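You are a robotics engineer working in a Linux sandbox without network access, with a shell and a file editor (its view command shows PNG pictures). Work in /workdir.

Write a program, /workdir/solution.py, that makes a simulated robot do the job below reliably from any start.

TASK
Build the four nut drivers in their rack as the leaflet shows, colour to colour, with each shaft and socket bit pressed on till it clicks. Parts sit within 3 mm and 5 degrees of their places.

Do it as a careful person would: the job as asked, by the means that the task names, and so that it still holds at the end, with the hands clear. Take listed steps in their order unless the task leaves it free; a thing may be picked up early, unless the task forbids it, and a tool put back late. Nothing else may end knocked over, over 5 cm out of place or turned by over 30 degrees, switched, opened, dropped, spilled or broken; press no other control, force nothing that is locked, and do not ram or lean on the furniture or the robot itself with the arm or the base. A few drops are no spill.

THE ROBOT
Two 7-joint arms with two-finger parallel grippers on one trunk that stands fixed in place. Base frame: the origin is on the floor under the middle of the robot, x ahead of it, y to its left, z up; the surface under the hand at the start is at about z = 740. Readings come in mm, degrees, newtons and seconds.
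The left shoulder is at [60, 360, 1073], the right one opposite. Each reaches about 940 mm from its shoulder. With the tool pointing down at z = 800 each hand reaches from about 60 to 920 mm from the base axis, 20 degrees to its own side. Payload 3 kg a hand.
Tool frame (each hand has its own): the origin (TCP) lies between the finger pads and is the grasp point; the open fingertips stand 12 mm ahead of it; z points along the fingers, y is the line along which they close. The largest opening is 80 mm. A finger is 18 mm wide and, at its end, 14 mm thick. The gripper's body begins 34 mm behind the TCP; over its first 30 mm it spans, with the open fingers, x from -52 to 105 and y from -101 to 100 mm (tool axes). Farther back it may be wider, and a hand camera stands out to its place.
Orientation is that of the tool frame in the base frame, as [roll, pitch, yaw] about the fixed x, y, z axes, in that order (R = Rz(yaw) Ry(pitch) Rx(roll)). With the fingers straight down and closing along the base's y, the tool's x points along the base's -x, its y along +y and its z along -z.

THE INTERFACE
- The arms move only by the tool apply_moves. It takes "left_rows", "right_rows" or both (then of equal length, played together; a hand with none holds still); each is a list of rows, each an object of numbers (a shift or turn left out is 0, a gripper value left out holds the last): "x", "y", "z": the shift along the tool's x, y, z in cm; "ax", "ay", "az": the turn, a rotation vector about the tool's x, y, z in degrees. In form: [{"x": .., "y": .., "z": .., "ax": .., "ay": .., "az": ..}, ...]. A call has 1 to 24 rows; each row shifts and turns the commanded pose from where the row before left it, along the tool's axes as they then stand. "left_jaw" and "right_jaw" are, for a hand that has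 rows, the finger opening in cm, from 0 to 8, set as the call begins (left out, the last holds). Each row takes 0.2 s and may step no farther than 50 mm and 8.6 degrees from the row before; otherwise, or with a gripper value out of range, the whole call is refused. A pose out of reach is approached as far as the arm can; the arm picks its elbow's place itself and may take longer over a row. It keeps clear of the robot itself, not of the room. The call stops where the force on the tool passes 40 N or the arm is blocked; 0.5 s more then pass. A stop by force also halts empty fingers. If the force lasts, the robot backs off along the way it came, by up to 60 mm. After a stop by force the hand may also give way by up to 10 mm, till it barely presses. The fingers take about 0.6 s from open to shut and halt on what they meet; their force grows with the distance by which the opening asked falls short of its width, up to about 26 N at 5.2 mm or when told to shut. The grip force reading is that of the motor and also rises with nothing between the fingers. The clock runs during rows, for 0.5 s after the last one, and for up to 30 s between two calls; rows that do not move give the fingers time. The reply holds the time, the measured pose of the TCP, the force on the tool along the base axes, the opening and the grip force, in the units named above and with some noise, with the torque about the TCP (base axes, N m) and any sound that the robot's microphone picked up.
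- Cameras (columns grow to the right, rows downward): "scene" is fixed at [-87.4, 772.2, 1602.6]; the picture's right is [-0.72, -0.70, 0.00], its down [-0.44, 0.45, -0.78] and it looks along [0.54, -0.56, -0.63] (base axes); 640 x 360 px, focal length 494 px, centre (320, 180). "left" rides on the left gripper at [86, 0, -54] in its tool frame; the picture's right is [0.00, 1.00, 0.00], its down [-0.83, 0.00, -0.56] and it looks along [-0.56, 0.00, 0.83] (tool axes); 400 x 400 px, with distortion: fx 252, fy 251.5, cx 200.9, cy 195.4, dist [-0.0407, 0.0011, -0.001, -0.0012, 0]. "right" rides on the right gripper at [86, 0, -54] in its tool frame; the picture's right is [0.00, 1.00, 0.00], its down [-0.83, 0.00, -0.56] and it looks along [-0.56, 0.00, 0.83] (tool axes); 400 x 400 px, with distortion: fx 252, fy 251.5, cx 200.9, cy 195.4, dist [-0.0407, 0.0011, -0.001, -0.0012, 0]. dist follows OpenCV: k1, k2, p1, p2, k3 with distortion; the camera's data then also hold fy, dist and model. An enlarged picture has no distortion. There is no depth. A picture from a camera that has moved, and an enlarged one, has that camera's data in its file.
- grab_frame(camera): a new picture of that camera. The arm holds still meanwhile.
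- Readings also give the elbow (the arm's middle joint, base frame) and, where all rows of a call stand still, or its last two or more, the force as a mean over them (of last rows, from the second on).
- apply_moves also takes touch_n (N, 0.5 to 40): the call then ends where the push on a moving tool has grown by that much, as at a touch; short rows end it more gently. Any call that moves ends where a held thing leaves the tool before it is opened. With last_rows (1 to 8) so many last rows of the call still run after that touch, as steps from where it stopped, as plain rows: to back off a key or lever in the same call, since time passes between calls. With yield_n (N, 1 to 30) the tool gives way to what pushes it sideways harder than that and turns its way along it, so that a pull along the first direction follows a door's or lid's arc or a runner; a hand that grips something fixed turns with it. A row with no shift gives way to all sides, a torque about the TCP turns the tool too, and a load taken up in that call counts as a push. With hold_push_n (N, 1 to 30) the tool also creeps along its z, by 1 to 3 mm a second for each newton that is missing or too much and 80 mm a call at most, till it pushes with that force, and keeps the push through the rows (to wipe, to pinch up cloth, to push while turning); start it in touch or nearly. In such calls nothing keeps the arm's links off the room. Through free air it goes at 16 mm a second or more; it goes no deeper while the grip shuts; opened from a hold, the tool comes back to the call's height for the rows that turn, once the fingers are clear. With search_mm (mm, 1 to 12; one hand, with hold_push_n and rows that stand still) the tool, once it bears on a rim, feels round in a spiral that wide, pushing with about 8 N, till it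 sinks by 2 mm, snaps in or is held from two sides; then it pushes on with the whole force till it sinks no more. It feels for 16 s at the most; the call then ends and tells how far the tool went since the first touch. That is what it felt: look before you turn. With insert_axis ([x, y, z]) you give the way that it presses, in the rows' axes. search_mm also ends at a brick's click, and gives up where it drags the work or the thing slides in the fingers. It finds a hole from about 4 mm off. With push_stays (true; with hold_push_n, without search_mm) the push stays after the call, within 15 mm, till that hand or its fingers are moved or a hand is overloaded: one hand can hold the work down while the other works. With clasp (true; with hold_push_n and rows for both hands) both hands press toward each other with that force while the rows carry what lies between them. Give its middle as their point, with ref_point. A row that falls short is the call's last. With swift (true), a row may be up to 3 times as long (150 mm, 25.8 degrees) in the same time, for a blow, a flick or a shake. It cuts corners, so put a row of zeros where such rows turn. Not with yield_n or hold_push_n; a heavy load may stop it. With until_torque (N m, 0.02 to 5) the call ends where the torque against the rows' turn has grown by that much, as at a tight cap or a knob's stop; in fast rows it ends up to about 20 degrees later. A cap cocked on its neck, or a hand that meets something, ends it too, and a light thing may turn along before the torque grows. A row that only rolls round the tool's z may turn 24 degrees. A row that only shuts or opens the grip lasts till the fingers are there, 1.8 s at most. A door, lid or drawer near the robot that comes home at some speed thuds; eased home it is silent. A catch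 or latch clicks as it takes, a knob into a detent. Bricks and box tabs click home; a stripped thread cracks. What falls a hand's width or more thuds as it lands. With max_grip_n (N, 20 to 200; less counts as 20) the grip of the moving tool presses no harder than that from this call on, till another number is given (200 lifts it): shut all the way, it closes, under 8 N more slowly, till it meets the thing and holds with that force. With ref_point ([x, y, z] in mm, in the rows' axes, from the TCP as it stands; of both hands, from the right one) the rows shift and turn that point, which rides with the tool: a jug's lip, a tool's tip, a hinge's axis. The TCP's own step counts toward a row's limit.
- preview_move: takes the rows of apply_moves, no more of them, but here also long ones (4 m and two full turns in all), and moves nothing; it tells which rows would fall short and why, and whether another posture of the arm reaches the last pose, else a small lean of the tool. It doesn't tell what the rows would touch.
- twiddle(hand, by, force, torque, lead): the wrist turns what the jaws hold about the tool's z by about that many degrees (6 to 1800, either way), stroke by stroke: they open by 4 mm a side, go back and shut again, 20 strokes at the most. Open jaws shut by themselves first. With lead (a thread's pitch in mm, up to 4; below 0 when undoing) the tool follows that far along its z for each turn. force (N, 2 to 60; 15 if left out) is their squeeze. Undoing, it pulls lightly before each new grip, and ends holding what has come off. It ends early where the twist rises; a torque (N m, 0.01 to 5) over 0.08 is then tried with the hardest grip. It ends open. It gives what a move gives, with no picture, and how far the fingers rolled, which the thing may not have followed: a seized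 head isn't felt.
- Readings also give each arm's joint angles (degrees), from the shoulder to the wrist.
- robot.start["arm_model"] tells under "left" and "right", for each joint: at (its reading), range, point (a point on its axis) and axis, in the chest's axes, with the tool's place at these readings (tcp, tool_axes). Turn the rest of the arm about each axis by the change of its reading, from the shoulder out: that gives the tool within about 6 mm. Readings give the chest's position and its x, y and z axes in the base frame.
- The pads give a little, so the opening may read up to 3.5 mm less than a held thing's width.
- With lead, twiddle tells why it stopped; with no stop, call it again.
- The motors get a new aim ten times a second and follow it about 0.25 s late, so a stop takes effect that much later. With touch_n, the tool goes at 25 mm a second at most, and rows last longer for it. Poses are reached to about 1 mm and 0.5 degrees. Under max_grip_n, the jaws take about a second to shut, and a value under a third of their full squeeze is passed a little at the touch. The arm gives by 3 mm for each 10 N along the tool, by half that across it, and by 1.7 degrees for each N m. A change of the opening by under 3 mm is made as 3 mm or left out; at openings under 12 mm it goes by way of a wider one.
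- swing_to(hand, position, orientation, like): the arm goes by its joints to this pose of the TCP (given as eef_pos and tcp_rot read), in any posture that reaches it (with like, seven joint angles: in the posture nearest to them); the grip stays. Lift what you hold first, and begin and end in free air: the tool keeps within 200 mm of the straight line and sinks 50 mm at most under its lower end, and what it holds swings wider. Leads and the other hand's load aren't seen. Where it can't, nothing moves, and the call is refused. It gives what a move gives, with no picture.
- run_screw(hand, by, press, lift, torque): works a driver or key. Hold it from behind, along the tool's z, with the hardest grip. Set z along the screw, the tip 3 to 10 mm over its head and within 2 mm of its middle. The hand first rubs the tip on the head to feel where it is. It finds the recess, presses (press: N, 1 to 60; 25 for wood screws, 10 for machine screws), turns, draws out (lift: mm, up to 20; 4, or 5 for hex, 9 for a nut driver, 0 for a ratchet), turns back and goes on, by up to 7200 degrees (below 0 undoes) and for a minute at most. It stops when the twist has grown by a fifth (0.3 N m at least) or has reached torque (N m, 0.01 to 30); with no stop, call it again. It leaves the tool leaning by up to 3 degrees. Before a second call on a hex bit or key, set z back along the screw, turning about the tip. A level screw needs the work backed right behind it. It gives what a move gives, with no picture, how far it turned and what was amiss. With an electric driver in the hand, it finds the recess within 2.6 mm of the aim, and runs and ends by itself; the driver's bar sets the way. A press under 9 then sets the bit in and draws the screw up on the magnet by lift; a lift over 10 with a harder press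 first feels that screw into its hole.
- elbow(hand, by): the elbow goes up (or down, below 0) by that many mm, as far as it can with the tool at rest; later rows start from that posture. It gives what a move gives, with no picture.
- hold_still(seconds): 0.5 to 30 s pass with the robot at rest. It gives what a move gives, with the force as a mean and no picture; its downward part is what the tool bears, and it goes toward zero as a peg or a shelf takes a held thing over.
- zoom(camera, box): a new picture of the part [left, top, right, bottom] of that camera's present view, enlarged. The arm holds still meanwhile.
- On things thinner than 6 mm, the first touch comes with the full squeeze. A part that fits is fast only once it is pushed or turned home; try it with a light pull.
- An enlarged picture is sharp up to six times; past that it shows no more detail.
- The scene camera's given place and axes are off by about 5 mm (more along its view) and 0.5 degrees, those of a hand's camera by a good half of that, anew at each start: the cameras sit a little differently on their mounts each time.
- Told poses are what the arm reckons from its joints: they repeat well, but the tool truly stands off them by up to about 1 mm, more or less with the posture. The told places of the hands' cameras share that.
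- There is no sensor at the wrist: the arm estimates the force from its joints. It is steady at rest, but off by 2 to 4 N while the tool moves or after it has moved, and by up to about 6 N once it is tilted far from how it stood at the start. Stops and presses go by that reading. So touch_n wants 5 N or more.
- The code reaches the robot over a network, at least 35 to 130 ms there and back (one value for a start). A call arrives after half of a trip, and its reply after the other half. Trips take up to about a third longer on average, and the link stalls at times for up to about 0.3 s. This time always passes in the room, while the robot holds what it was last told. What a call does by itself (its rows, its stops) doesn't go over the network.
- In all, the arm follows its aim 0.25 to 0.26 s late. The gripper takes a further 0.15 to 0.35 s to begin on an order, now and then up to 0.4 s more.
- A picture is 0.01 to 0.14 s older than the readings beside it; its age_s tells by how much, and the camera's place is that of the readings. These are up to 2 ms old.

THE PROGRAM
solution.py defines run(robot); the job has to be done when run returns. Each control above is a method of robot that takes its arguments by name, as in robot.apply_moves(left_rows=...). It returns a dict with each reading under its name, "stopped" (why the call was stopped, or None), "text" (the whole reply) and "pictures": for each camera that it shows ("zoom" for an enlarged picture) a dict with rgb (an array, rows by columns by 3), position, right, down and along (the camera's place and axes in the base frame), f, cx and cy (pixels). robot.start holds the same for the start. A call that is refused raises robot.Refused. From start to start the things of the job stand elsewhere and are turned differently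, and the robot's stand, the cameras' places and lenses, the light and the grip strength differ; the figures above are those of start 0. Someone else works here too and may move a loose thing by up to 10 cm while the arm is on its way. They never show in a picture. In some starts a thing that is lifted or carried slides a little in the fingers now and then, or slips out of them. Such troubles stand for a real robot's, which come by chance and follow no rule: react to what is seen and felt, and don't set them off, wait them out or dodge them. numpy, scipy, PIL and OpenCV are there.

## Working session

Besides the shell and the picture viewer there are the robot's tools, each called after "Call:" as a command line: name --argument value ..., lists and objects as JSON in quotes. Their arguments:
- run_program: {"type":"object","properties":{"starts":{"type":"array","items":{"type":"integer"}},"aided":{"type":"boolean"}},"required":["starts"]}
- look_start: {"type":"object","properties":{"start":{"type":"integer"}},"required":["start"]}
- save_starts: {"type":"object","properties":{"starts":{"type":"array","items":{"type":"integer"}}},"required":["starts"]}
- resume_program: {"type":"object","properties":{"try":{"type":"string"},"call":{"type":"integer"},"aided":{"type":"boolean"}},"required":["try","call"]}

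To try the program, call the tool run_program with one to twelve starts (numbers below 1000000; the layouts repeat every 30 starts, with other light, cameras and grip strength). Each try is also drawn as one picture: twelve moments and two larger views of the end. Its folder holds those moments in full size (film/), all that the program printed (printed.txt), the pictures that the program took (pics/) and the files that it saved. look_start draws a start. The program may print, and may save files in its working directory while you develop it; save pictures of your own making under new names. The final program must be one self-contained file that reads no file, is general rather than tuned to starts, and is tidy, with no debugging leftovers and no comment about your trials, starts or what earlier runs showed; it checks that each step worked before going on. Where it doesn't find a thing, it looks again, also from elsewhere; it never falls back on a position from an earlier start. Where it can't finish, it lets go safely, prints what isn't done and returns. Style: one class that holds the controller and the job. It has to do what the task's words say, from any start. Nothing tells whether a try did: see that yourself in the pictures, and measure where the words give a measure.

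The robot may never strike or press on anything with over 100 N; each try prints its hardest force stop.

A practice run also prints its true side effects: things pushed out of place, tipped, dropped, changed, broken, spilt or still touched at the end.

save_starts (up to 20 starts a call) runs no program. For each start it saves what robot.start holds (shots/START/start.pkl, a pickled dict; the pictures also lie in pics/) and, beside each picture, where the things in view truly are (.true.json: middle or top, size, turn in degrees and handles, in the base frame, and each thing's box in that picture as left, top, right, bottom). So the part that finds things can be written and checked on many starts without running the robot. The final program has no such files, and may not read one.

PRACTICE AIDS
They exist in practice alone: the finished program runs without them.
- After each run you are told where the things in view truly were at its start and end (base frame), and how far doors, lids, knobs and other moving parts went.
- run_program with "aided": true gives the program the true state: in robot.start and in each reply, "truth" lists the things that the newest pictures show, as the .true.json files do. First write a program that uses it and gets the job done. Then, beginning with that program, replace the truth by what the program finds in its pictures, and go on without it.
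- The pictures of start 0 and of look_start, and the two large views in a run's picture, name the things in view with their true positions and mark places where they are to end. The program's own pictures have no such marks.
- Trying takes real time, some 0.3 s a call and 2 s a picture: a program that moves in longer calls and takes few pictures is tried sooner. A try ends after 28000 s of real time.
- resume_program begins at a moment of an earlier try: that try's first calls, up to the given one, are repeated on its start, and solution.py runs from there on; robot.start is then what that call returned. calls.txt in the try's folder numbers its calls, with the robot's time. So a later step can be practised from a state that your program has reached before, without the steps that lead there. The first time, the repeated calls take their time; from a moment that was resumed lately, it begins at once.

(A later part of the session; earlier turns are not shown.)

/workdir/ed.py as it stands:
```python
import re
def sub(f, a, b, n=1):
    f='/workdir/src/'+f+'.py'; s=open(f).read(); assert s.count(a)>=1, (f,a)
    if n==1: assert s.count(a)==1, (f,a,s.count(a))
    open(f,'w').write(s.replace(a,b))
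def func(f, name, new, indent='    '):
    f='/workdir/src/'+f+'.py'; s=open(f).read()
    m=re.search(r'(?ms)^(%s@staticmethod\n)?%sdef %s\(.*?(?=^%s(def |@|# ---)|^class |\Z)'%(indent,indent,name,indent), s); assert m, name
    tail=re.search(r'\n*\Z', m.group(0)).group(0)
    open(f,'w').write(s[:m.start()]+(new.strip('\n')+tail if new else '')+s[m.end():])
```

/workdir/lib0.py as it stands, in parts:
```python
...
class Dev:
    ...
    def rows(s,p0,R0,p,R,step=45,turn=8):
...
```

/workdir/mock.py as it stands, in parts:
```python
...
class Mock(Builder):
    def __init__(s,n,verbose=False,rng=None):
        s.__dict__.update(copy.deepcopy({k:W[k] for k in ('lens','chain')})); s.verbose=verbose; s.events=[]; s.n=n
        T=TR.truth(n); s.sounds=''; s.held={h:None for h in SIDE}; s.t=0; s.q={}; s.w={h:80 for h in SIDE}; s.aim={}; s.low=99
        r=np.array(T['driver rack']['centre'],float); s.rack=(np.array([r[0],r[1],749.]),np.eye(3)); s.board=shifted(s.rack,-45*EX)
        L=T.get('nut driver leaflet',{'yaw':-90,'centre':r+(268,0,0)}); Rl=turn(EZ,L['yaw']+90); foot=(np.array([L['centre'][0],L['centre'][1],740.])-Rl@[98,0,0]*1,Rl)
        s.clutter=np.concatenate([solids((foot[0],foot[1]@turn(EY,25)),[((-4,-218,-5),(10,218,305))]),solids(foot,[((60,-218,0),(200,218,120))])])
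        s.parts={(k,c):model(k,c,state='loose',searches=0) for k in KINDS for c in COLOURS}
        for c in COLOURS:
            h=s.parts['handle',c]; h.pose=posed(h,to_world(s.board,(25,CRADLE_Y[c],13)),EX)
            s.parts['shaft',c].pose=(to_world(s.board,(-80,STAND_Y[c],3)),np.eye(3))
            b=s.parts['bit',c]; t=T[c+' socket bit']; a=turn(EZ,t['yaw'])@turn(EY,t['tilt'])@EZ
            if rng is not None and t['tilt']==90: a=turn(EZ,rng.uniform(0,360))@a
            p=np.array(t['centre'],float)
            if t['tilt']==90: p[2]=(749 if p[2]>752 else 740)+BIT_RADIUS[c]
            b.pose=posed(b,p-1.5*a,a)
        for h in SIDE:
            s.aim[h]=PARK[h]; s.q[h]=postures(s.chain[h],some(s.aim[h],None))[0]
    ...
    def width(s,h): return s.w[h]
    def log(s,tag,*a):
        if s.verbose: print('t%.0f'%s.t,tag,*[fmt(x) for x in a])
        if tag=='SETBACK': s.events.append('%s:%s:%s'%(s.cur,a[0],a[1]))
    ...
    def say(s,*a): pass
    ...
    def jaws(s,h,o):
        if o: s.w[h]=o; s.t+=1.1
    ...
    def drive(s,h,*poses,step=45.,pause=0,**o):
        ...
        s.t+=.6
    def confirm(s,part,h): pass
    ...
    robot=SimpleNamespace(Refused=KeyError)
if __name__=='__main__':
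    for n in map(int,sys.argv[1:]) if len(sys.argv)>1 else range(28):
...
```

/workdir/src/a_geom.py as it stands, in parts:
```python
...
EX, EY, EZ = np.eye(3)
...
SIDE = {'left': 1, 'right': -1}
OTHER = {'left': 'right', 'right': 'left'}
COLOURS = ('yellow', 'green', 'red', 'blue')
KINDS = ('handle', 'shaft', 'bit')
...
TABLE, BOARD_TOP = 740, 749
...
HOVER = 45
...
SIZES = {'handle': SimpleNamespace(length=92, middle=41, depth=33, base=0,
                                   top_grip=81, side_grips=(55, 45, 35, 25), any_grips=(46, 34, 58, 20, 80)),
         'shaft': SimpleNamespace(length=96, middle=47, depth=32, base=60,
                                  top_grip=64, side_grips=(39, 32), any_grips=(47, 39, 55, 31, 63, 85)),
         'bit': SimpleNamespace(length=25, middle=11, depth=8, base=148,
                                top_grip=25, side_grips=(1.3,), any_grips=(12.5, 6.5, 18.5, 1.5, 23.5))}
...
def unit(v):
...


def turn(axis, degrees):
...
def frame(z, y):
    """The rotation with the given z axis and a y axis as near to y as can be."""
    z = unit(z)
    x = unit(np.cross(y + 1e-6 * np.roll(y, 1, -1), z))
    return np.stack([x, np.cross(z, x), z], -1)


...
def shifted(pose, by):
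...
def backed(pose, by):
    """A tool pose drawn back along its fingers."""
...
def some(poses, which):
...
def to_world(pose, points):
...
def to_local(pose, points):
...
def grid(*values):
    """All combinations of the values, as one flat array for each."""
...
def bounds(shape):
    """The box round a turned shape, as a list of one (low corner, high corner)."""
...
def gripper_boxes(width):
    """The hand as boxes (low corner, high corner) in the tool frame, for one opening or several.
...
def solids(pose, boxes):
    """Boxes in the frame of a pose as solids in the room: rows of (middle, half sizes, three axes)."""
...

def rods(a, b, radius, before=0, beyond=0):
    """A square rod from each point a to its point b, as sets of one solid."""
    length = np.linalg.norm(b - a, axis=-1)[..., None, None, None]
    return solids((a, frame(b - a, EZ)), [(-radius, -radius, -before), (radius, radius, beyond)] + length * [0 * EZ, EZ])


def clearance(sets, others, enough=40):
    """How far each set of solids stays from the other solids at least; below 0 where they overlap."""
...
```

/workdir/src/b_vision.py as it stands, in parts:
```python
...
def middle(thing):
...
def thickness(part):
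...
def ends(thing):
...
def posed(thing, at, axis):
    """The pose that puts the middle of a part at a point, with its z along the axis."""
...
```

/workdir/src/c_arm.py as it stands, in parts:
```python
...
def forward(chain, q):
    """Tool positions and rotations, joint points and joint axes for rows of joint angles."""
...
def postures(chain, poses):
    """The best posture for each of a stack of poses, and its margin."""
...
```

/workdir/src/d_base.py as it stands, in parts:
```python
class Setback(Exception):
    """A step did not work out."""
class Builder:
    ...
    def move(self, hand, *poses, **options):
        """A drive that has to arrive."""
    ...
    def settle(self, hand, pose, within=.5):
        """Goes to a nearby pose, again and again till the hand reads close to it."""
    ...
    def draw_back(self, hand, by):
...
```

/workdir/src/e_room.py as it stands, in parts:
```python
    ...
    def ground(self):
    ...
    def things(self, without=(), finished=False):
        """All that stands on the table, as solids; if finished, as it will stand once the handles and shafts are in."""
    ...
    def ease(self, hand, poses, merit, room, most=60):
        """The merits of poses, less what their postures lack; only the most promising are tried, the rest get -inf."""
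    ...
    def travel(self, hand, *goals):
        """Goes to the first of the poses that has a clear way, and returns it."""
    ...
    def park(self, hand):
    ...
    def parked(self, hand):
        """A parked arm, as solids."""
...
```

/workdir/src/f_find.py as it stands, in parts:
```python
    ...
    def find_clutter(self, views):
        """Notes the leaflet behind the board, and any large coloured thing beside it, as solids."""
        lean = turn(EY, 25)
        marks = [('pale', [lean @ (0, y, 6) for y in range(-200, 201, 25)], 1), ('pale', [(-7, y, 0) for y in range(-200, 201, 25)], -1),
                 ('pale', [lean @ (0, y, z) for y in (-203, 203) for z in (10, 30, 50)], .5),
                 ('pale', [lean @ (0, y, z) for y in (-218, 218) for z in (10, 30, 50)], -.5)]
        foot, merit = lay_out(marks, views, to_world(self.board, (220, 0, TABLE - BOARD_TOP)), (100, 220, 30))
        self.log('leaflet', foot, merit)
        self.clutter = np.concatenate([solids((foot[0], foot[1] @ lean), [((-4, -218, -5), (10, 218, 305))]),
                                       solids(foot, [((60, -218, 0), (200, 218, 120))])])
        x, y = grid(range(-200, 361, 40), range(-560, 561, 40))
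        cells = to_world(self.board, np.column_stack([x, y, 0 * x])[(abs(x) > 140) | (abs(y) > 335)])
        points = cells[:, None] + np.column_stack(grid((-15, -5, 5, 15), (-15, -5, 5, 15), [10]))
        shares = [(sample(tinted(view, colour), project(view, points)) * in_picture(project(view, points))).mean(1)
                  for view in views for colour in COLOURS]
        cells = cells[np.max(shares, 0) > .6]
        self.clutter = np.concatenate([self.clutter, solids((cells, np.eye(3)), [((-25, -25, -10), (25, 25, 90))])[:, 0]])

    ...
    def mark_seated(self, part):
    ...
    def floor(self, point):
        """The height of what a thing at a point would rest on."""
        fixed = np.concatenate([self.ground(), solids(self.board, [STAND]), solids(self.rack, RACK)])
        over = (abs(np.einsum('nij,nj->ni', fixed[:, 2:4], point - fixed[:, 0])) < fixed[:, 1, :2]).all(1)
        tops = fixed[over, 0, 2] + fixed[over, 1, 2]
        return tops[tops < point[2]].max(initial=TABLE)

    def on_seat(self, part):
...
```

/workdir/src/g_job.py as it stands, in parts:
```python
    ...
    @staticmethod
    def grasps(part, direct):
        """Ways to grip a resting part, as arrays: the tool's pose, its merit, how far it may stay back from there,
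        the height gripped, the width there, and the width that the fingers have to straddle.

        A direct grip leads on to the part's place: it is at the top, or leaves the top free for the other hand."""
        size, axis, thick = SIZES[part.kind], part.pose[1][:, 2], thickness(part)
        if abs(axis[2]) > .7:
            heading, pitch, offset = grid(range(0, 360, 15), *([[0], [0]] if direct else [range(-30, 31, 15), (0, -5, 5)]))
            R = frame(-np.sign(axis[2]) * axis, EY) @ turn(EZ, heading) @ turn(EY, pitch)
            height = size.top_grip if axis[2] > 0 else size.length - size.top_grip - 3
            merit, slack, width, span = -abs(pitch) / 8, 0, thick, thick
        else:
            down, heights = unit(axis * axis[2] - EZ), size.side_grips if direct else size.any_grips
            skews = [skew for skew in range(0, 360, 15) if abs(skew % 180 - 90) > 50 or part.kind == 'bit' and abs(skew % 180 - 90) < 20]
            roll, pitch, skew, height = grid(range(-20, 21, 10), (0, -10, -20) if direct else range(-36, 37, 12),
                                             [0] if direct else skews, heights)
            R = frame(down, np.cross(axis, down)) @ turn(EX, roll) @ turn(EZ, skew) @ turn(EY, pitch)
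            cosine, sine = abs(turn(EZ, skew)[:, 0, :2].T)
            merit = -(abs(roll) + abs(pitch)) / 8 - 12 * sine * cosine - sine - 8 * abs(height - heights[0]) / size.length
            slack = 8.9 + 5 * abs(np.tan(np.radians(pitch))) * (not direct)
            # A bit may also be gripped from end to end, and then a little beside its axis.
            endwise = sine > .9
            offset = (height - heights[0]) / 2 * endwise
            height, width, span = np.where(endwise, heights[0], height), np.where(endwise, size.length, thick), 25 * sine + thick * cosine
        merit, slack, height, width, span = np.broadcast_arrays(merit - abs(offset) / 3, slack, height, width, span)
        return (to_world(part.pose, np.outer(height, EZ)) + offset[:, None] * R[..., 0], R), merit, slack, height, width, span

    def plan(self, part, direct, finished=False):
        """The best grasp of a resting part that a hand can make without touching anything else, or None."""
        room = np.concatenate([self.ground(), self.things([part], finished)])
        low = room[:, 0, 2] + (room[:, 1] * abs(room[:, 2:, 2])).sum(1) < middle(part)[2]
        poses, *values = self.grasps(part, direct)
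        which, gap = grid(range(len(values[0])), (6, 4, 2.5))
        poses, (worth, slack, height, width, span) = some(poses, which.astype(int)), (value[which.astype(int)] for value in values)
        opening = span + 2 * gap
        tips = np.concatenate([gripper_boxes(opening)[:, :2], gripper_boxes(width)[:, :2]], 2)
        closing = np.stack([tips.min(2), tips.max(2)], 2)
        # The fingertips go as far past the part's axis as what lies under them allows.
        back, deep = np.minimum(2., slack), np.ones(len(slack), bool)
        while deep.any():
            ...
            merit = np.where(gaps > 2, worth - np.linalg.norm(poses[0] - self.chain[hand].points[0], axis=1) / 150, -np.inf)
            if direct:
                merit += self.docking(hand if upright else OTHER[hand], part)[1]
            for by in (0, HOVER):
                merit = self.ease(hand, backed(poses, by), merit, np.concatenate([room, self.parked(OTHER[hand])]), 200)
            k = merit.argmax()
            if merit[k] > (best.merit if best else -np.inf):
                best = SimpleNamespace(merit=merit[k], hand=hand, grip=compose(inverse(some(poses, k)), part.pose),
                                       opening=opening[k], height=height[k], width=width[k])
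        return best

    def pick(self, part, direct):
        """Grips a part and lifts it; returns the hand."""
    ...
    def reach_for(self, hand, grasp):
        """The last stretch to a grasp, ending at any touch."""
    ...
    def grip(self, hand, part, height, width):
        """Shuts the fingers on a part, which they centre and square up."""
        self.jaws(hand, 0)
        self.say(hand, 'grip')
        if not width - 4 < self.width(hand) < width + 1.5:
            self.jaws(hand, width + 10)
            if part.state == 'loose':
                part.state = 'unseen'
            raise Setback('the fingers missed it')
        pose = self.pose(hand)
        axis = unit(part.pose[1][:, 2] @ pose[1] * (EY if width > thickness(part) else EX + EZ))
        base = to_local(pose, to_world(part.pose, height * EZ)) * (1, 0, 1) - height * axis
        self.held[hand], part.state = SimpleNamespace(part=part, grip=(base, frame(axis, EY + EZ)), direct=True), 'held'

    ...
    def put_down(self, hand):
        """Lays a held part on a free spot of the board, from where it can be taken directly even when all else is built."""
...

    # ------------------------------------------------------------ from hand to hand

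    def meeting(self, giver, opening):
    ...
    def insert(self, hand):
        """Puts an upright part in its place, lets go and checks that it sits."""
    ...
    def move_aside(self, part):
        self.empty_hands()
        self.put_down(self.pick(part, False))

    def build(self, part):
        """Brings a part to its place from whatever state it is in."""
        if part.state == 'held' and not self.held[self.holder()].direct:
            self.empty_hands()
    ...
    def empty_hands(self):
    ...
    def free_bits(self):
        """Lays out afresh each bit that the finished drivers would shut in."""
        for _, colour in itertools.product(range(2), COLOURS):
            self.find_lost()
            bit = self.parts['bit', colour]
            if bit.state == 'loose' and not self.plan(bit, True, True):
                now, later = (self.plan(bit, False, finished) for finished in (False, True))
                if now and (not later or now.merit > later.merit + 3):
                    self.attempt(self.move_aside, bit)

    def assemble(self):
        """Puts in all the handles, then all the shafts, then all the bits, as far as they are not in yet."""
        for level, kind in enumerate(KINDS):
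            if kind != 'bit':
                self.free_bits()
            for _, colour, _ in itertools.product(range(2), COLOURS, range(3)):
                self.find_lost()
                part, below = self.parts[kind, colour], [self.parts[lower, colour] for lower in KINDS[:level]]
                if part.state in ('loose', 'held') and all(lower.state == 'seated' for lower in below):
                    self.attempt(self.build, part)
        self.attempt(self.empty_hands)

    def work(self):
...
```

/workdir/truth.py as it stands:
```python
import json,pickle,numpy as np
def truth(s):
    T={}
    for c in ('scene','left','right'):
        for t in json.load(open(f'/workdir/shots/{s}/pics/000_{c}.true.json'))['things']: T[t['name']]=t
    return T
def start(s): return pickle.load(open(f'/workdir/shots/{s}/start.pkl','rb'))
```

View /tmp/m.png

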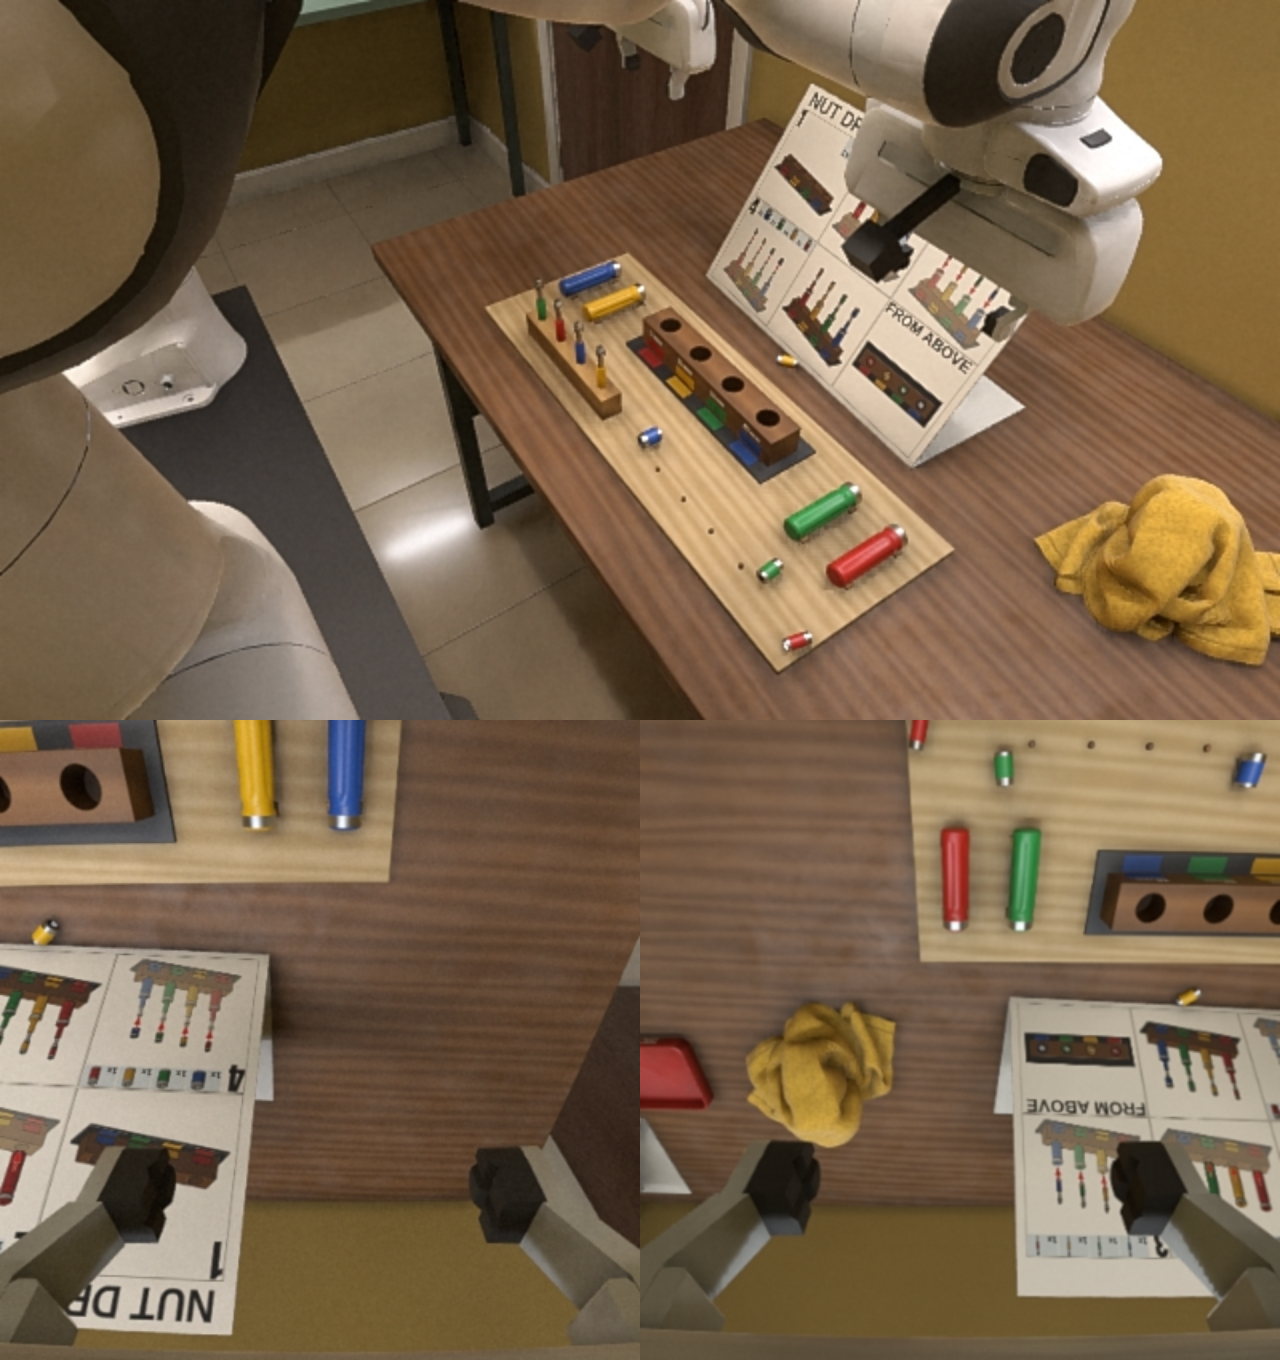

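```bash
cd /workdir && export OMP_NUM_THREADS=1 && cat > /tmp/e.py <<'E'
from ed import *
sub('f_find','lean = turn(EY, 25)','lean = turn(EY, 26)')
sub('f_find','[((-4, -218, -5), (10, 218, 305))]','[((-1, -218, -5), (10, 218, 305))]')
sub('g_job',"""if abs(skew % 180 - 90) > 50 or part.kind == 'bit' and abs(skew % 180 - 90) < 20]""","""if abs(skew % 180 - 90) > 50 or part.kind == 'bit']""")
sub('g_job','- 12 * sine * cosine - sine -','- 12 * sine * cosine - sine - 10 * (abs(sine - .75) < .15) -')
sub('g_job',"""            height, width, span = np.where(endwise, heights[0], height), np.where(endwise, size.length, thick), 25 * sine + thick * cosine
""","""            height, width = np.where(endwise, heights[0], height), np.where(endwise, size.length, thick)
            span = np.minimum(size.length * sine + thick * cosine, (thick + 18 * sine) / (cosine + 1e-6))
""")
E
PYTHONPATH=. python /tmp/e.py; sed -i 's/turn(EY,25)),\[((-4,/turn(EY,26)),[((-1,/' mock.py; python mock.py 13 24 | cut -c1-260
cat > drop.py <<'E'
import sys; sys.path.insert(0,'/workdir')
from mock import *
def trial(n,kind,where,rng):
    m=Mock(n); lvl=KINDS.index(kind); ci=rng.integers(4); c=COLOURS[ci]
    for (k,cc),p in m.parts.items():
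        if KINDS.index(k)<lvl or k==kind and COLOURS.index(cc)<ci: m.mark_seated(p)
    p=m.parts[kind,c]; r=thickness(p)/2; L=SIZES[kind].length; p.pose=None
    for _ in range(300):
        a=turn(EZ,rng.uniform(0,360))@EX; x,y=rng.uniform(-130,130),rng.uniform(-320,320)
        if where!='any':
            a=turn(EZ,rng.normal(0,8)+rng.choice([90,-90]))@EX; e=r+abs(a[0])*L/2+.5
            if where=='stand back': x,y=-66+e,rng.uniform(40,230)
            if where=='stand front': x,y=-94-e,rng.uniform(40,230)
            if where=='foot': x,y=3-e,rng.uniform(-140,140)
            if where=='wall': x,y=23-e,rng.uniform(-128,128)
            if where=='back wall': x,y=67+e,rng.uniform(-128,128)
            if where=='board front': x,y=-120-e,rng.uniform(-300,300)
            if where=='board back': x,y=120+e,rng.uniform(-300,300)
        at=to_world(m.board,(x,y,12)); at[2]=m.floor(at)+r
        pose=posed(p,at+a*(SIZES[kind].middle-L/2),a)
        if clearance(solids((pose[0],frame(a,EZ)),bounds(p.shape))[None],np.concatenate([m.things(),m.ground()]))[0]>-.3: break
    else: return None
    p.pose=pose
    return bool(m.plan(p,True) or m.plan(p,False))
if __name__=='__main__':
    rng=np.random.default_rng(0)
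    for kind in sys.argv[1:]:
        for where in ('any','stand back','stand front','foot','wall','back wall','board front','board back'):
            t=time.time(); R=[trial(int(rng.integers(30)),kind,where,rng) for _ in range(30 if where=='any' else 10)]; R=[r for r in R if r is not None]
            print(kind,where,'%d/%d'%(sum(R),len(R)),'%.0fs'%(time.time()-t),flush=True)
E
(python drop.py handle shaft > /tmp/a.txt & python drop.py bit > /tmp/b.txt; wait); cat /tmp/a.txt /tmp/b.txt
```

```text
13 t 578 cpu 67 ['yb'] ['bs:build:no hand gets at it', 'relay gb -7', 'relay bb -5', 'bb:build:no hand gets at it']
24 t 646 cpu 42 [] ['relay yb -7', 'relay gb -27']
handle any 29/30 11s
handle stand back 2/10 6s
handle stand front 5/10 6s
handle foot 2/10 6s
handle wall 3/10 6s
handle back wall 2/10 6s
handle board front 10/10 3s
handle board back 9/10 4s
shaft any 29/30 13s
shaft stand back 0/10 7s
shaft stand front 1/10 7s
shaft foot 1/10 8s
shaft wall 3/10 9s
shaft back wall 2/10 11s
shaft board front 3/10 4s
shaft board back 0/10 4s
bit any 30/30 26s
bit stand back 6/10 14s
bit stand front 10/10 14s
bit foot 10/10 18s
bit wall 5/10 18s
bit back wall 2/10 17s
bit board front 7/10 8s
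bit board back 8/10 8s
```

```bash
cd /workdir && export OMP_NUM_THREADS=1 && cat > /tmp/t.py <<'E'
import sys; sys.path.insert(0,'/workdir')
from mock import *
m=Mock(13); b=m.parts['bit','yellow']; room=np.concatenate([m.things([b]),m.ground()]); th=m.things([b])
a=b.pose[1][:,2]; down=-EZ
roll,pitch,skew,height,back=grid(range(-20,21,5),range(-44,45,4),list(range(-45,46,15))+list(range(135,226,15)),(1.5,6.5,12.5),(7,9,11))
R=frame(down,np.cross(a,down))@turn(EX,roll)@turn(EZ,skew)@turn(EY,pitch)
ok=back<=8.9+5*abs(np.tan(np.radians(pitch)))+.2
c,s=abs(turn(EZ,skew)[:,0,:2].T); span=np.minimum(25*s+13.7*c,(13.7+18*s)/c)
poses=backed((to_world(b.pose,np.outer(height,EZ)),R),back[:,None])
S=solids(poses,gripper_boxes(span+6))
g=np.where(ok,np.minimum(clearance(S,th,12),3*clearance(S[:,:2],m.ground(),12)),-99); g=np.minimum(g,clearance(S[:,2:],m.ground(),12))
for i in np.argsort(-g)[:12]:
    print('%.1f'%g[i],roll[i],pitch[i],skew[i],height[i],back[i],[round(clearance(S[i:i+1,j:j+1],room,12)[0]) for j in range(13)],[postures(m.chain[h],some(poses,[i]))[1].round() for h in SIDE])
E
python /tmp/t.py
```

```text
3.9 0.0 28.0 225.0 6.5 11.0 [2, 2, 12, 12, 12, 12, 12, 12, 5, 4, 12, 12, 12] [array([39.]), array([39.])]
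3.3 -5.0 -8.0 45.0 1.5 9.0 [4, 1, 12, 12, 12, 12, 12, 12, 4, 3, 12, 12, 12] [array([31.]), array([48.])]
3.1 0.0 28.0 210.0 6.5 11.0 [2, 2, 12, 12, 12, 12, 12, 12, 5, 3, 12, 12, 12] [array([38.]), array([31.])]
2.9 0.0 32.0 225.0 12.5 11.0 [1, 1, 12, 12, 12, 12, 12, 12, 3, 9, 12, 12, 12] [array([38.]), array([34.])]
2.6 0.0 -4.0 45.0 1.5 9.0 [3, 3, 12, 12, 12, 12, 12, 12, 3, 5, 12, 12, 12] [array([33.]), array([47.])]
2.0 0.0 32.0 210.0 12.5 11.0 [1, 1, 12, 12, 12, 12, 12, 12, 3, 8, 12, 12, 12] [array([38.]), array([26.])]
1.6 0.0 -4.0 45.0 1.5 7.0 [1, 1, 12, 12, 12, 12, 12, 12, 2, 3, 12, 12, 12] [array([32.]), array([47.])]
1.5 0.0 28.0 225.0 1.5 11.0 [2, 2, 12, 12, 12, 12, 12, 12, 2, 7, 12, 12, 12] [array([39.]), array([38.])]
1.3 0.0 28.0 210.0 1.5 11.0 [2, 2, 12, 12, 12, 12, 12, 10, 1, 6, 12, 12, 12] [array([38.]), array([31.])]
1.3 5.0 0.0 45.0 1.5 9.0 [1, 4, 12, 12, 12, 12, 12, 12, 1, 5, 12, 12, 12] [array([33.]), array([47.])]
1.2 0.0 -4.0 30.0 1.5 9.0 [3, 3, 12, 12, 12, 12, 6, 10, 1, 5, 12, 12, 12] [array([32.]), array([48.])]
1.0 -5.0 -8.0 30.0 1.5 9.0 [4, 1, 12, 11, 12, 12, 3, 7, 2, 1, 12, 12, 12] [array([30.]), array([48.])]
```

```bash
cd /workdir && export OMP_NUM_THREADS=1 && cat > /tmp/e.py <<'E'
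from ed import *
sub('g_job','def grasps(part, direct):','def grasps(part, direct, step):')
sub('g_job','[range(-30, 31, 15), (0, -5, 5)]','[range(-36, 37, step), (0, -5, 5)]')
sub('g_job','if direct else range(-36, 37, 12),','if direct else range(-36, 37, step),')
sub('g_job','def plan(self, part, direct, finished=False):','def plan(self, part, direct, finished=False, step=12):')
sub('g_job','self.grasps(part, direct)','self.grasps(part, direct, step)')
sub('g_job','''        low = room[:, 0, 2] + (room[:, 1] * abs(room[:, 2:, 2])).sum(1) < middle(part)[2]
''','''        low = tops(room) < middle(part)[2]
''')
sub('g_job','''width=width[k])
        return best
''','''width=width[k])
        return best if best or direct or finished or step < 12 else self.plan(part, direct, step=4)
''')
sub('a_geom','''def rods(''','''def tops(rows):
    """How high each solid reaches."""
    return rows[:, 0, 2] + (rows[:, 1] * abs(rows[:, 2:, 2])).sum(1)


def rods(''')
sub('f_find','''        tops = fixed[over, 0, 2] + fixed[over, 1, 2]
        return tops[tops < point[2]].max(initial=TABLE)
''','''        return tops(fixed)[over & (tops(fixed) < point[2])].max(initial=TABLE)
''')
sub('a_geom','''    return np.stack([x, np.cross(z, x), z], -1)''','''    return np.stack(np.broadcast_arrays(x, np.cross(z, x), z), -1)''')
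sub('g_job','''    # ------------------------------------------------------------ from hand to hand
''','''    def plan_shove(self, part):
        """The best way to push a lying part by one end into the open: the hand, its pose at that end, and two directions,
        along the part and on from there. None if there is none."""
        room, length = np.concatenate([self.ground(), self.things([part])]), SIZES[part.kind].length
        end, aside, veer, stroke, yaw, pitch = grid((-1, 1), (0, -6, 6, -9, 9), (0, -12, 12, -25, 25), (40, 85, 130), (0, 180), range(-36, 37, 6))
        centre, along = ends(part).mean(0), np.outer(end, unit(part.pose[1][:, 2] * (1, 1, 0)))
        floor, push = self.floor(centre), (turn(EZ, veer) @ along[..., None])[..., 0] * stroke[:, None]
        R, rise = frame(-EZ, along) @ turn(EZ, yaw) @ turn(EY, pitch), floor - centre[2] + 2.2 + 9 * abs(np.sin(np.radians(pitch)))
        touch = backed((centre - along * (length / 2 + 14) + aside[:, None] * np.cross(EZ, along) + np.outer(rise, EZ), R), 12)
        start, walls = shifted(touch, -12 * along), room[tops(room) > floor + 2]
        body = part.pose[0], frame(part.pose[1][:, 2], EZ)
        core = rods(*ends(part), .7 * part.shape[1, 1])
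        gaps = np.where(clearance(solids(shifted(touch, 5 * along), gripper_boxes(0)[:2]), core) < -1, 12., 0)
        before = min(0, clearance(solids(body, bounds(part.shape))[None], walls)[0])
        for share in np.linspace(0, 1, 7):
            gaps[clearance(solids(shifted(body, share * push), bounds(part.shape)), walls) < before - 1.5] = 0
        for poses in [backed(start, by) for by in (HOVER, 20, 0)] + [shifted(touch, share * push) for share in np.linspace(0, 1, 7)]:
            gaps[gaps > 1.5] = np.minimum(gaps[gaps > 1.5], clearance(solids(some(poses, gaps > 1.5), gripper_boxes(0)), room, 12))
        free = clearance(solids(shifted(body, push), bounds(part.shape)), walls, 35)
        merit = free - stroke / 15 - (abs(pitch) + abs(veer) + abs(aside)) / 6
        merit[(gaps <= 1.5) | (to_local(self.board, centre + push)[:, 0] < -165)] = -np.inf
        options = []
        for hand in SIDE:
            worth = merit
            for poses in (backed(start, HOVER), shifted(touch, push)):
                worth = self.ease(hand, poses, worth, np.concatenate([room, self.parked(OTHER[hand])]), 200)
            options.append((worth.max(), hand, worth.argmax()))
        worth, hand, k = max(options)
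        return (hand, some(touch, k), along[k], push[k]) if np.isfinite(worth) else None

    def shove(self, part):
        """Pushes a part that cannot be gripped into the open, with shut fingers."""
        plan, before = abs(part.pose[1][2, 2]) < .5 and self.plan_shove(part), middle(part)
        if not plan:
            raise Setback('no hand gets at it')
        hand, touch, along, push = plan
        self.log('shove', part, plan)
        self.park(OTHER[hand])
        self.travel(hand, backed(shifted(touch, -12 * along), HOVER))
        self.confirm(part, hand)
        if np.linalg.norm(middle(part) - before) < 6:
            touch = shifted(touch, middle(part) - before)
            self.jaws(hand, 0)
            self.settle(hand, backed(shifted(touch, -12 * along), 30))
            self.reach_for(hand, shifted(touch, -12 * along))
            part.pose, part.state = shifted(part.pose, push), 'unseen'
            self.drive(hand, touch, shifted(touch, push), step=4, touch_n=10)
            self.say(hand, 'shoved')
            self.move(hand, shifted(self.aim[hand], -5 * unit(push)))
            self.draw_back(hand, HOVER)

    # ------------------------------------------------------------ from hand to hand
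''')
sub('g_job','''        self.empty_hands()
        self.put_down(self.pick(part, False))
''','''        self.empty_hands()
        if self.plan(part, False):
            self.put_down(self.pick(part, False))
        else:
            self.shove(part)
''')
sub('g_job','''        if part.state == 'loose':
            if not self.plan(part, True):
                self.move_aside(part)
            self.pick(part, True)
''','''        if part.state == 'loose' and not self.plan(part, True):
            self.move_aside(part)
        if part.state == 'loose':
            self.pick(part, True)
''')
sub('g_job','if now and (not later or now.merit > later.merit + 3):','if not later or now and now.merit > later.merit + 3:')
sub('g_job','itertools.product(range(2), COLOURS, range(3))','itertools.product(range(2), COLOURS, range(4))')
E
PYTHONPATH=. python /tmp/e.py; sed -i 's/return bool(m.plan(p,True) or m.plan(p,False))/return 1 if (m.plan(p,True) or m.plan(p,False)) else 100*bool(m.plan_shove(p))/; s|(sum(R),len(R))|(sum(R)%100,len(R)),"shove",sum(R)//100|' drop.py; python mock.py 13 24 | cut -c1-260
(python drop.py handle shaft > /tmp/a.txt & python drop.py bit > /tmp/b.txt; wait); cat /tmp/a.txt /tmp/b.txt
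```

```text
13 t 661 cpu 58 [] ['relay yb -29', 'relay gb -7', 'relay bb -5']
24 t 646 cpu 45 [] ['relay yb -7', 'relay gb -27']
handle any 29/30 shove 1 14s
handle stand back 2/10 shove 6 21s
handle stand front 5/10 shove 5 15s
handle foot 3/10 shove 3 25s
handle wall 3/10 shove 6 16s
handle back wall 2/10 shove 8 20s
handle board front 10/10 shove 0 3s
handle board back 9/10 shove 1 6s
shaft any 30/30 shove 0 16s
shaft stand back 0/10 shove 6 27s
shaft stand front 1/10 shove 7 24s
shaft foot 1/10 shove 7 28s
shaft wall 3/10 shove 4 26s
shaft back wall 2/10 shove 5 30s
shaft board front 3/10 shove 7 14s
shaft board back 0/10 shove 8 17s
bit any 30/30 shove 0 27s
bit stand back 8/10 shove 1 29s
bit stand front 10/10 shove 0 15s
bit foot 10/10 shove 0 18s
bit wall 5/10 shove 3 44s
bit back wall 2/10 shove 3 56s
bit board front 8/10 shove 2 16s
bit board back 8/10 shove 2 13s
```

```bash
cd /workdir && export OMP_NUM_THREADS=1 && cat > carry.py <<'E'
import sys; sys.path.insert(0,'/workdir')
from mock import *
class M(Mock):
    def swing(s,h,pose,q):
        if s.held[h]:
            p=to_local(s.board,forward(s.chain[h],np.linspace(q[0],q[-1],30))[0]); k=s.held[h].part
            s.rec.append((traceback.extract_stack()[-3].name,k.kind,p[0],p[-1],p[:,0].min(),p[:,2].max(),np.degrees(abs(q[-1]-q[0])).max(),np.linalg.norm(np.diff(p,axis=0),axis=1).sum()))
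        super().swing(h,pose,q)
if __name__=='__main__':
    for n in map(int,sys.argv[1:]):
        m=M(n); m.rec=[]; m.work()
        for r in m.rec:
            if r[1]!='shaft': print(n,r[0],r[1],r[2].round(),r[3].round(),'xmin %.0f zmax %.0f dq %.0f len %.0f'%r[4:])
E
(python carry.py 0 3 > /tmp/a.txt & python carry.py 11 16 > /tmp/b.txt; wait); cat /tmp/a.txt /tmp/b.txt
```

```text
0 hand_over handle [ 39. 210. 180.] [-30.   0. 260.] xmin -48 zmax 260 dq 156 len 282
0 insert handle [-30.  -3. 216.] [ 45.  32. 157.] xmin -30 zmax 216 dq 45 len 102
0 hand_over handle [  39. -210.  180.] [-30.   0. 150.] xmin -60 zmax 180 dq 188 len 269
0 insert handle [-29.   3. 176.] [ 45. -32. 157.] xmin -29 zmax 176 dq 24 len 84
0 hand_over handle [  39. -275.   60.] [-30. -60. 220.] xmin -57 zmax 220 dq 173 len 324
0 insert handle [-29. -57. 246.] [ 45.  96. 227.] xmin -29 zmax 246 dq 40 len 172
0 hand_over handle [ 39. 275. 180.] [-30.   0. 260.] xmin -42 zmax 260 dq 149 len 330
0 insert handle [-30.  -3. 216.] [ 45. -96. 227.] xmin -30 zmax 227 dq 56 len 120
0 hand_over bit [  -5. -353.   49.] [-80.   0. 220.] xmin -93 zmax 220 dq 134 len 427
0 insert bit [-77.   7. 173.] [ 45.  32. 254.] xmin -77 zmax 254 dq 31 len 150
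0 hand_over bit [ 105. -345.  120.] [-104.  -66.  152.] xmin -104 zmax 152 dq 127 len 373
0 insert bit [-78.   6. 173.] [ 45. -32. 254.] xmin -78 zmax 254 dq 35 len 152
0 hand_over bit [ -95. -268.   89.] [-90. -28. 151.] xmin -169 zmax 151 dq 133 len 331
0 insert bit [-77.   8. 173.] [ 45.  96. 254.] xmin -77 zmax 254 dq 37 len 172
0 hand_over bit [-92.  23. 179.] [-130.    0.  150.] xmin -207 zmax 179 dq 133 len 241
0 insert bit [-128.   -5.  174.] [ 45. -96. 254.] xmin -128 zmax 254 dq 41 len 213
3 hand_over handle [ 39. 210. 180.] [-30.  -0. 260.] xmin -56 zmax 260 dq 177 len 285
3 insert handle [-30.  -3. 216.] [ 45.  32. 157.] xmin -30 zmax 216 dq 40 len 102
3 hand_over handle [  39. -210.   90.] [-30. -60. 220.] xmin -69 zmax 220 dq 166 len 299
3 insert handle [-30. -57. 176.] [ 45. -32. 157.] xmin -30 zmax 176 dq 129 len 81
3 hand_over handle [  39. -275.   90.] [-30. -60. 220.] xmin -63 zmax 220 dq 157 len 328
3 insert handle [-30. -56. 206.] [ 45.  96. 227.] xmin -30 zmax 227 dq 118 len 172
3 hand_over handle [ 39. 275.  60.] [-30.   0. 380.] xmin -30 zmax 380 dq 154 len 436
3 insert handle [-30.  -3. 216.] [ 45. -96. 227.] xmin -30 zmax 227 dq 56 len 120
3 hand_over bit [-112. -243.   58.] [-140.  120.  310.] xmin -149 zmax 310 dq 236 len 450
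3 insert bit [-30. 113. 213.] [ 45.  32. 224.] xmin -30 zmax 224 dq 55 len 111
3 hand_over bit [-54. -51.  89.] [ -80. -120.  220.] xmin -156 zmax 220 dq 244 len 363
3 insert bit [ -80. -102.  202.] [ 45. -32. 224.] xmin -80 zmax 224 dq 129 len 145
3 hand_over bit [-147.   67.   80.] [ -80. -120.  220.] xmin -167 zmax 220 dq 102 len 351
3 insert bit [ -80. -112.  173.] [ 45.  96. 294.] xmin -80 zmax 294 dq 109 len 273
3 put_down bit [-140.  -66.   50.] [-100.  -27.   74.] xmin -140 zmax 74 dq 114 len 61
3 hand_over bit [-111.  -30.  129.] [ -80. -120.  150.] xmin -164 zmax 150 dq 205 len 226
3 insert bit [ -80. -115.  174.] [ 45. -96. 254.] xmin -80 zmax 254 dq 124 len 151
11 put_down bit [117. -50.  89.] [-36. -90. 114.] xmin -36 zmax 114 dq 30 len 162
11 hand_over handle [ 39. 210. 180.] [-30.   0. 260.] xmin -60 zmax 260 dq 181 len 289
11 insert handle [-30.  -3. 216.] [ 45.  32. 157.] xmin -30 zmax 216 dq 38 len 102
11 hand_over handle [  39. -210.   90.] [-30.   0. 220.] xmin -70 zmax 220 dq 170 len 333
11 insert handle [-30.   3. 176.] [ 45. -32. 157.] xmin -30 zmax 176 dq 134 len 85
11 hand_over handle [  39. -275.   60.] [-30.  -0. 260.] xmin -54 zmax 260 dq 154 len 391
11 insert handle [-30.   3. 216.] [ 45.  96. 227.] xmin -30 zmax 227 dq 123 len 120
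11 hand_over handle [ 39. 275.  60.] [-30.  -0. 380.] xmin -30 zmax 380 dq 157 len 436
11 insert handle [-30.  -3. 216.] [ 45. -96. 227.] xmin -30 zmax 227 dq 56 len 120
11 put_down bit [-120.  103.   88.] [-135.  -10.  163.] xmin -135 zmax 163 dq 160 len 138
11 hand_over bit [-157.  -10.  178.] [ -30. -190.  152.] xmin -157 zmax 178 dq 204 len 242
11 insert bit [ -30. -112.  203.] [ 45.  32. 254.] xmin -30 zmax 254 dq 119 len 170
11 put_down bit [-88.  -4. 179.] [-100.  -30.   74.] xmin -100 zmax 179 dq 32 len 109
11 hand_over bit [-111.  -30.  179.] [-30. 150. 191.] xmin -127 zmax 191 dq 225 len 272
11 insert bit [-30. 112. 243.] [ 45. -32. 254.] xmin -30 zmax 254 dq 63 len 164
11 hand_over bit [-47. -90.  59.] [ -30. -120.  220.] xmin -116 zmax 220 dq 200 len 322
11 insert bit [ -30. -112.  243.] [ 45.  96. 254.] xmin -30 zmax 254 dq 113 len 223
11 put_down bit [-150.  159.  179.] [ -78. -290.   44.] xmin -150 zmax 206 dq 109 len 526
11 hand_over bit [ -95. -290.   59.] [-140.  120.  310.] xmin -142 zmax 312 dq 215 len 502
11 insert bit [-30. 114. 244.] [ 45. -96. 254.] xmin -30 zmax 254 dq 71 len 225
16 put_down bit [157.  48.  80.] [-36. -90. 114.] xmin -36 zmax 114 dq 166 len 242
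16 hand_over handle [ 39. 210. 180.] [-30.   0. 260.] xmin -48 zmax 260 dq 150 len 285
16 insert handle [-30.  -3. 216.] [ 45.  32. 157.] xmin -30 zmax 216 dq 133 len 102
16 hand_over handle [  39. -210.  130.] [-80.   0. 150.] xmin -101 zmax 150 dq 199 len 291
16 insert handle [-79.   3. 176.] [ 45. -32. 157.] xmin -79 zmax 176 dq 29 len 131
16 hand_over handle [  39. -275.   60.] [-80. -60. 220.] xmin -95 zmax 220 dq 183 len 337
16 insert handle [-79. -56. 206.] [ 45.  96. 227.] xmin -79 zmax 227 dq 43 len 199
16 hand_over handle [ 39. 275. 180.] [-30.   0. 260.] xmin -42 zmax 260 dq 143 len 332
16 insert handle [-30.  -3. 216.] [ 45. -96. 227.] xmin -30 zmax 227 dq 124 len 120
16 hand_over bit [ -53. -229.   88.] [-80.   0. 150.] xmin -139 zmax 150 dq 166 len 311
16 insert bit [-77.   7. 173.] [ 45.  32. 254.] xmin -77 zmax 254 dq 30 len 150
16 hand_over bit [-160.  214.  120.] [-80.   0. 150.] xmin -199 zmax 159 dq 183 len 286
16 insert bit [-78.   6. 173.] [ 45. -32. 254.] xmin -78 zmax 254 dq 33 len 152
16 hand_over bit [-47. -90.  59.] [-80.   0. 220.] xmin -133 zmax 220 dq 210 len 260
16 insert bit [-77.   8. 173.] [ 45.  96. 254.] xmin -77 zmax 254 dq 36 len 172
16 put_down bit [-145. -270.   50.] [ -84. -250.   74.] xmin -145 zmax 74 dq 72 len 69
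16 hand_over bit [ -94. -256.   59.] [-80.   0. 220.] xmin -140 zmax 220 dq 165 len 342
16 insert bit [-78.   6. 204.] [ 45. -96. 254.] xmin -78 zmax 254 dq 42 len 168
```

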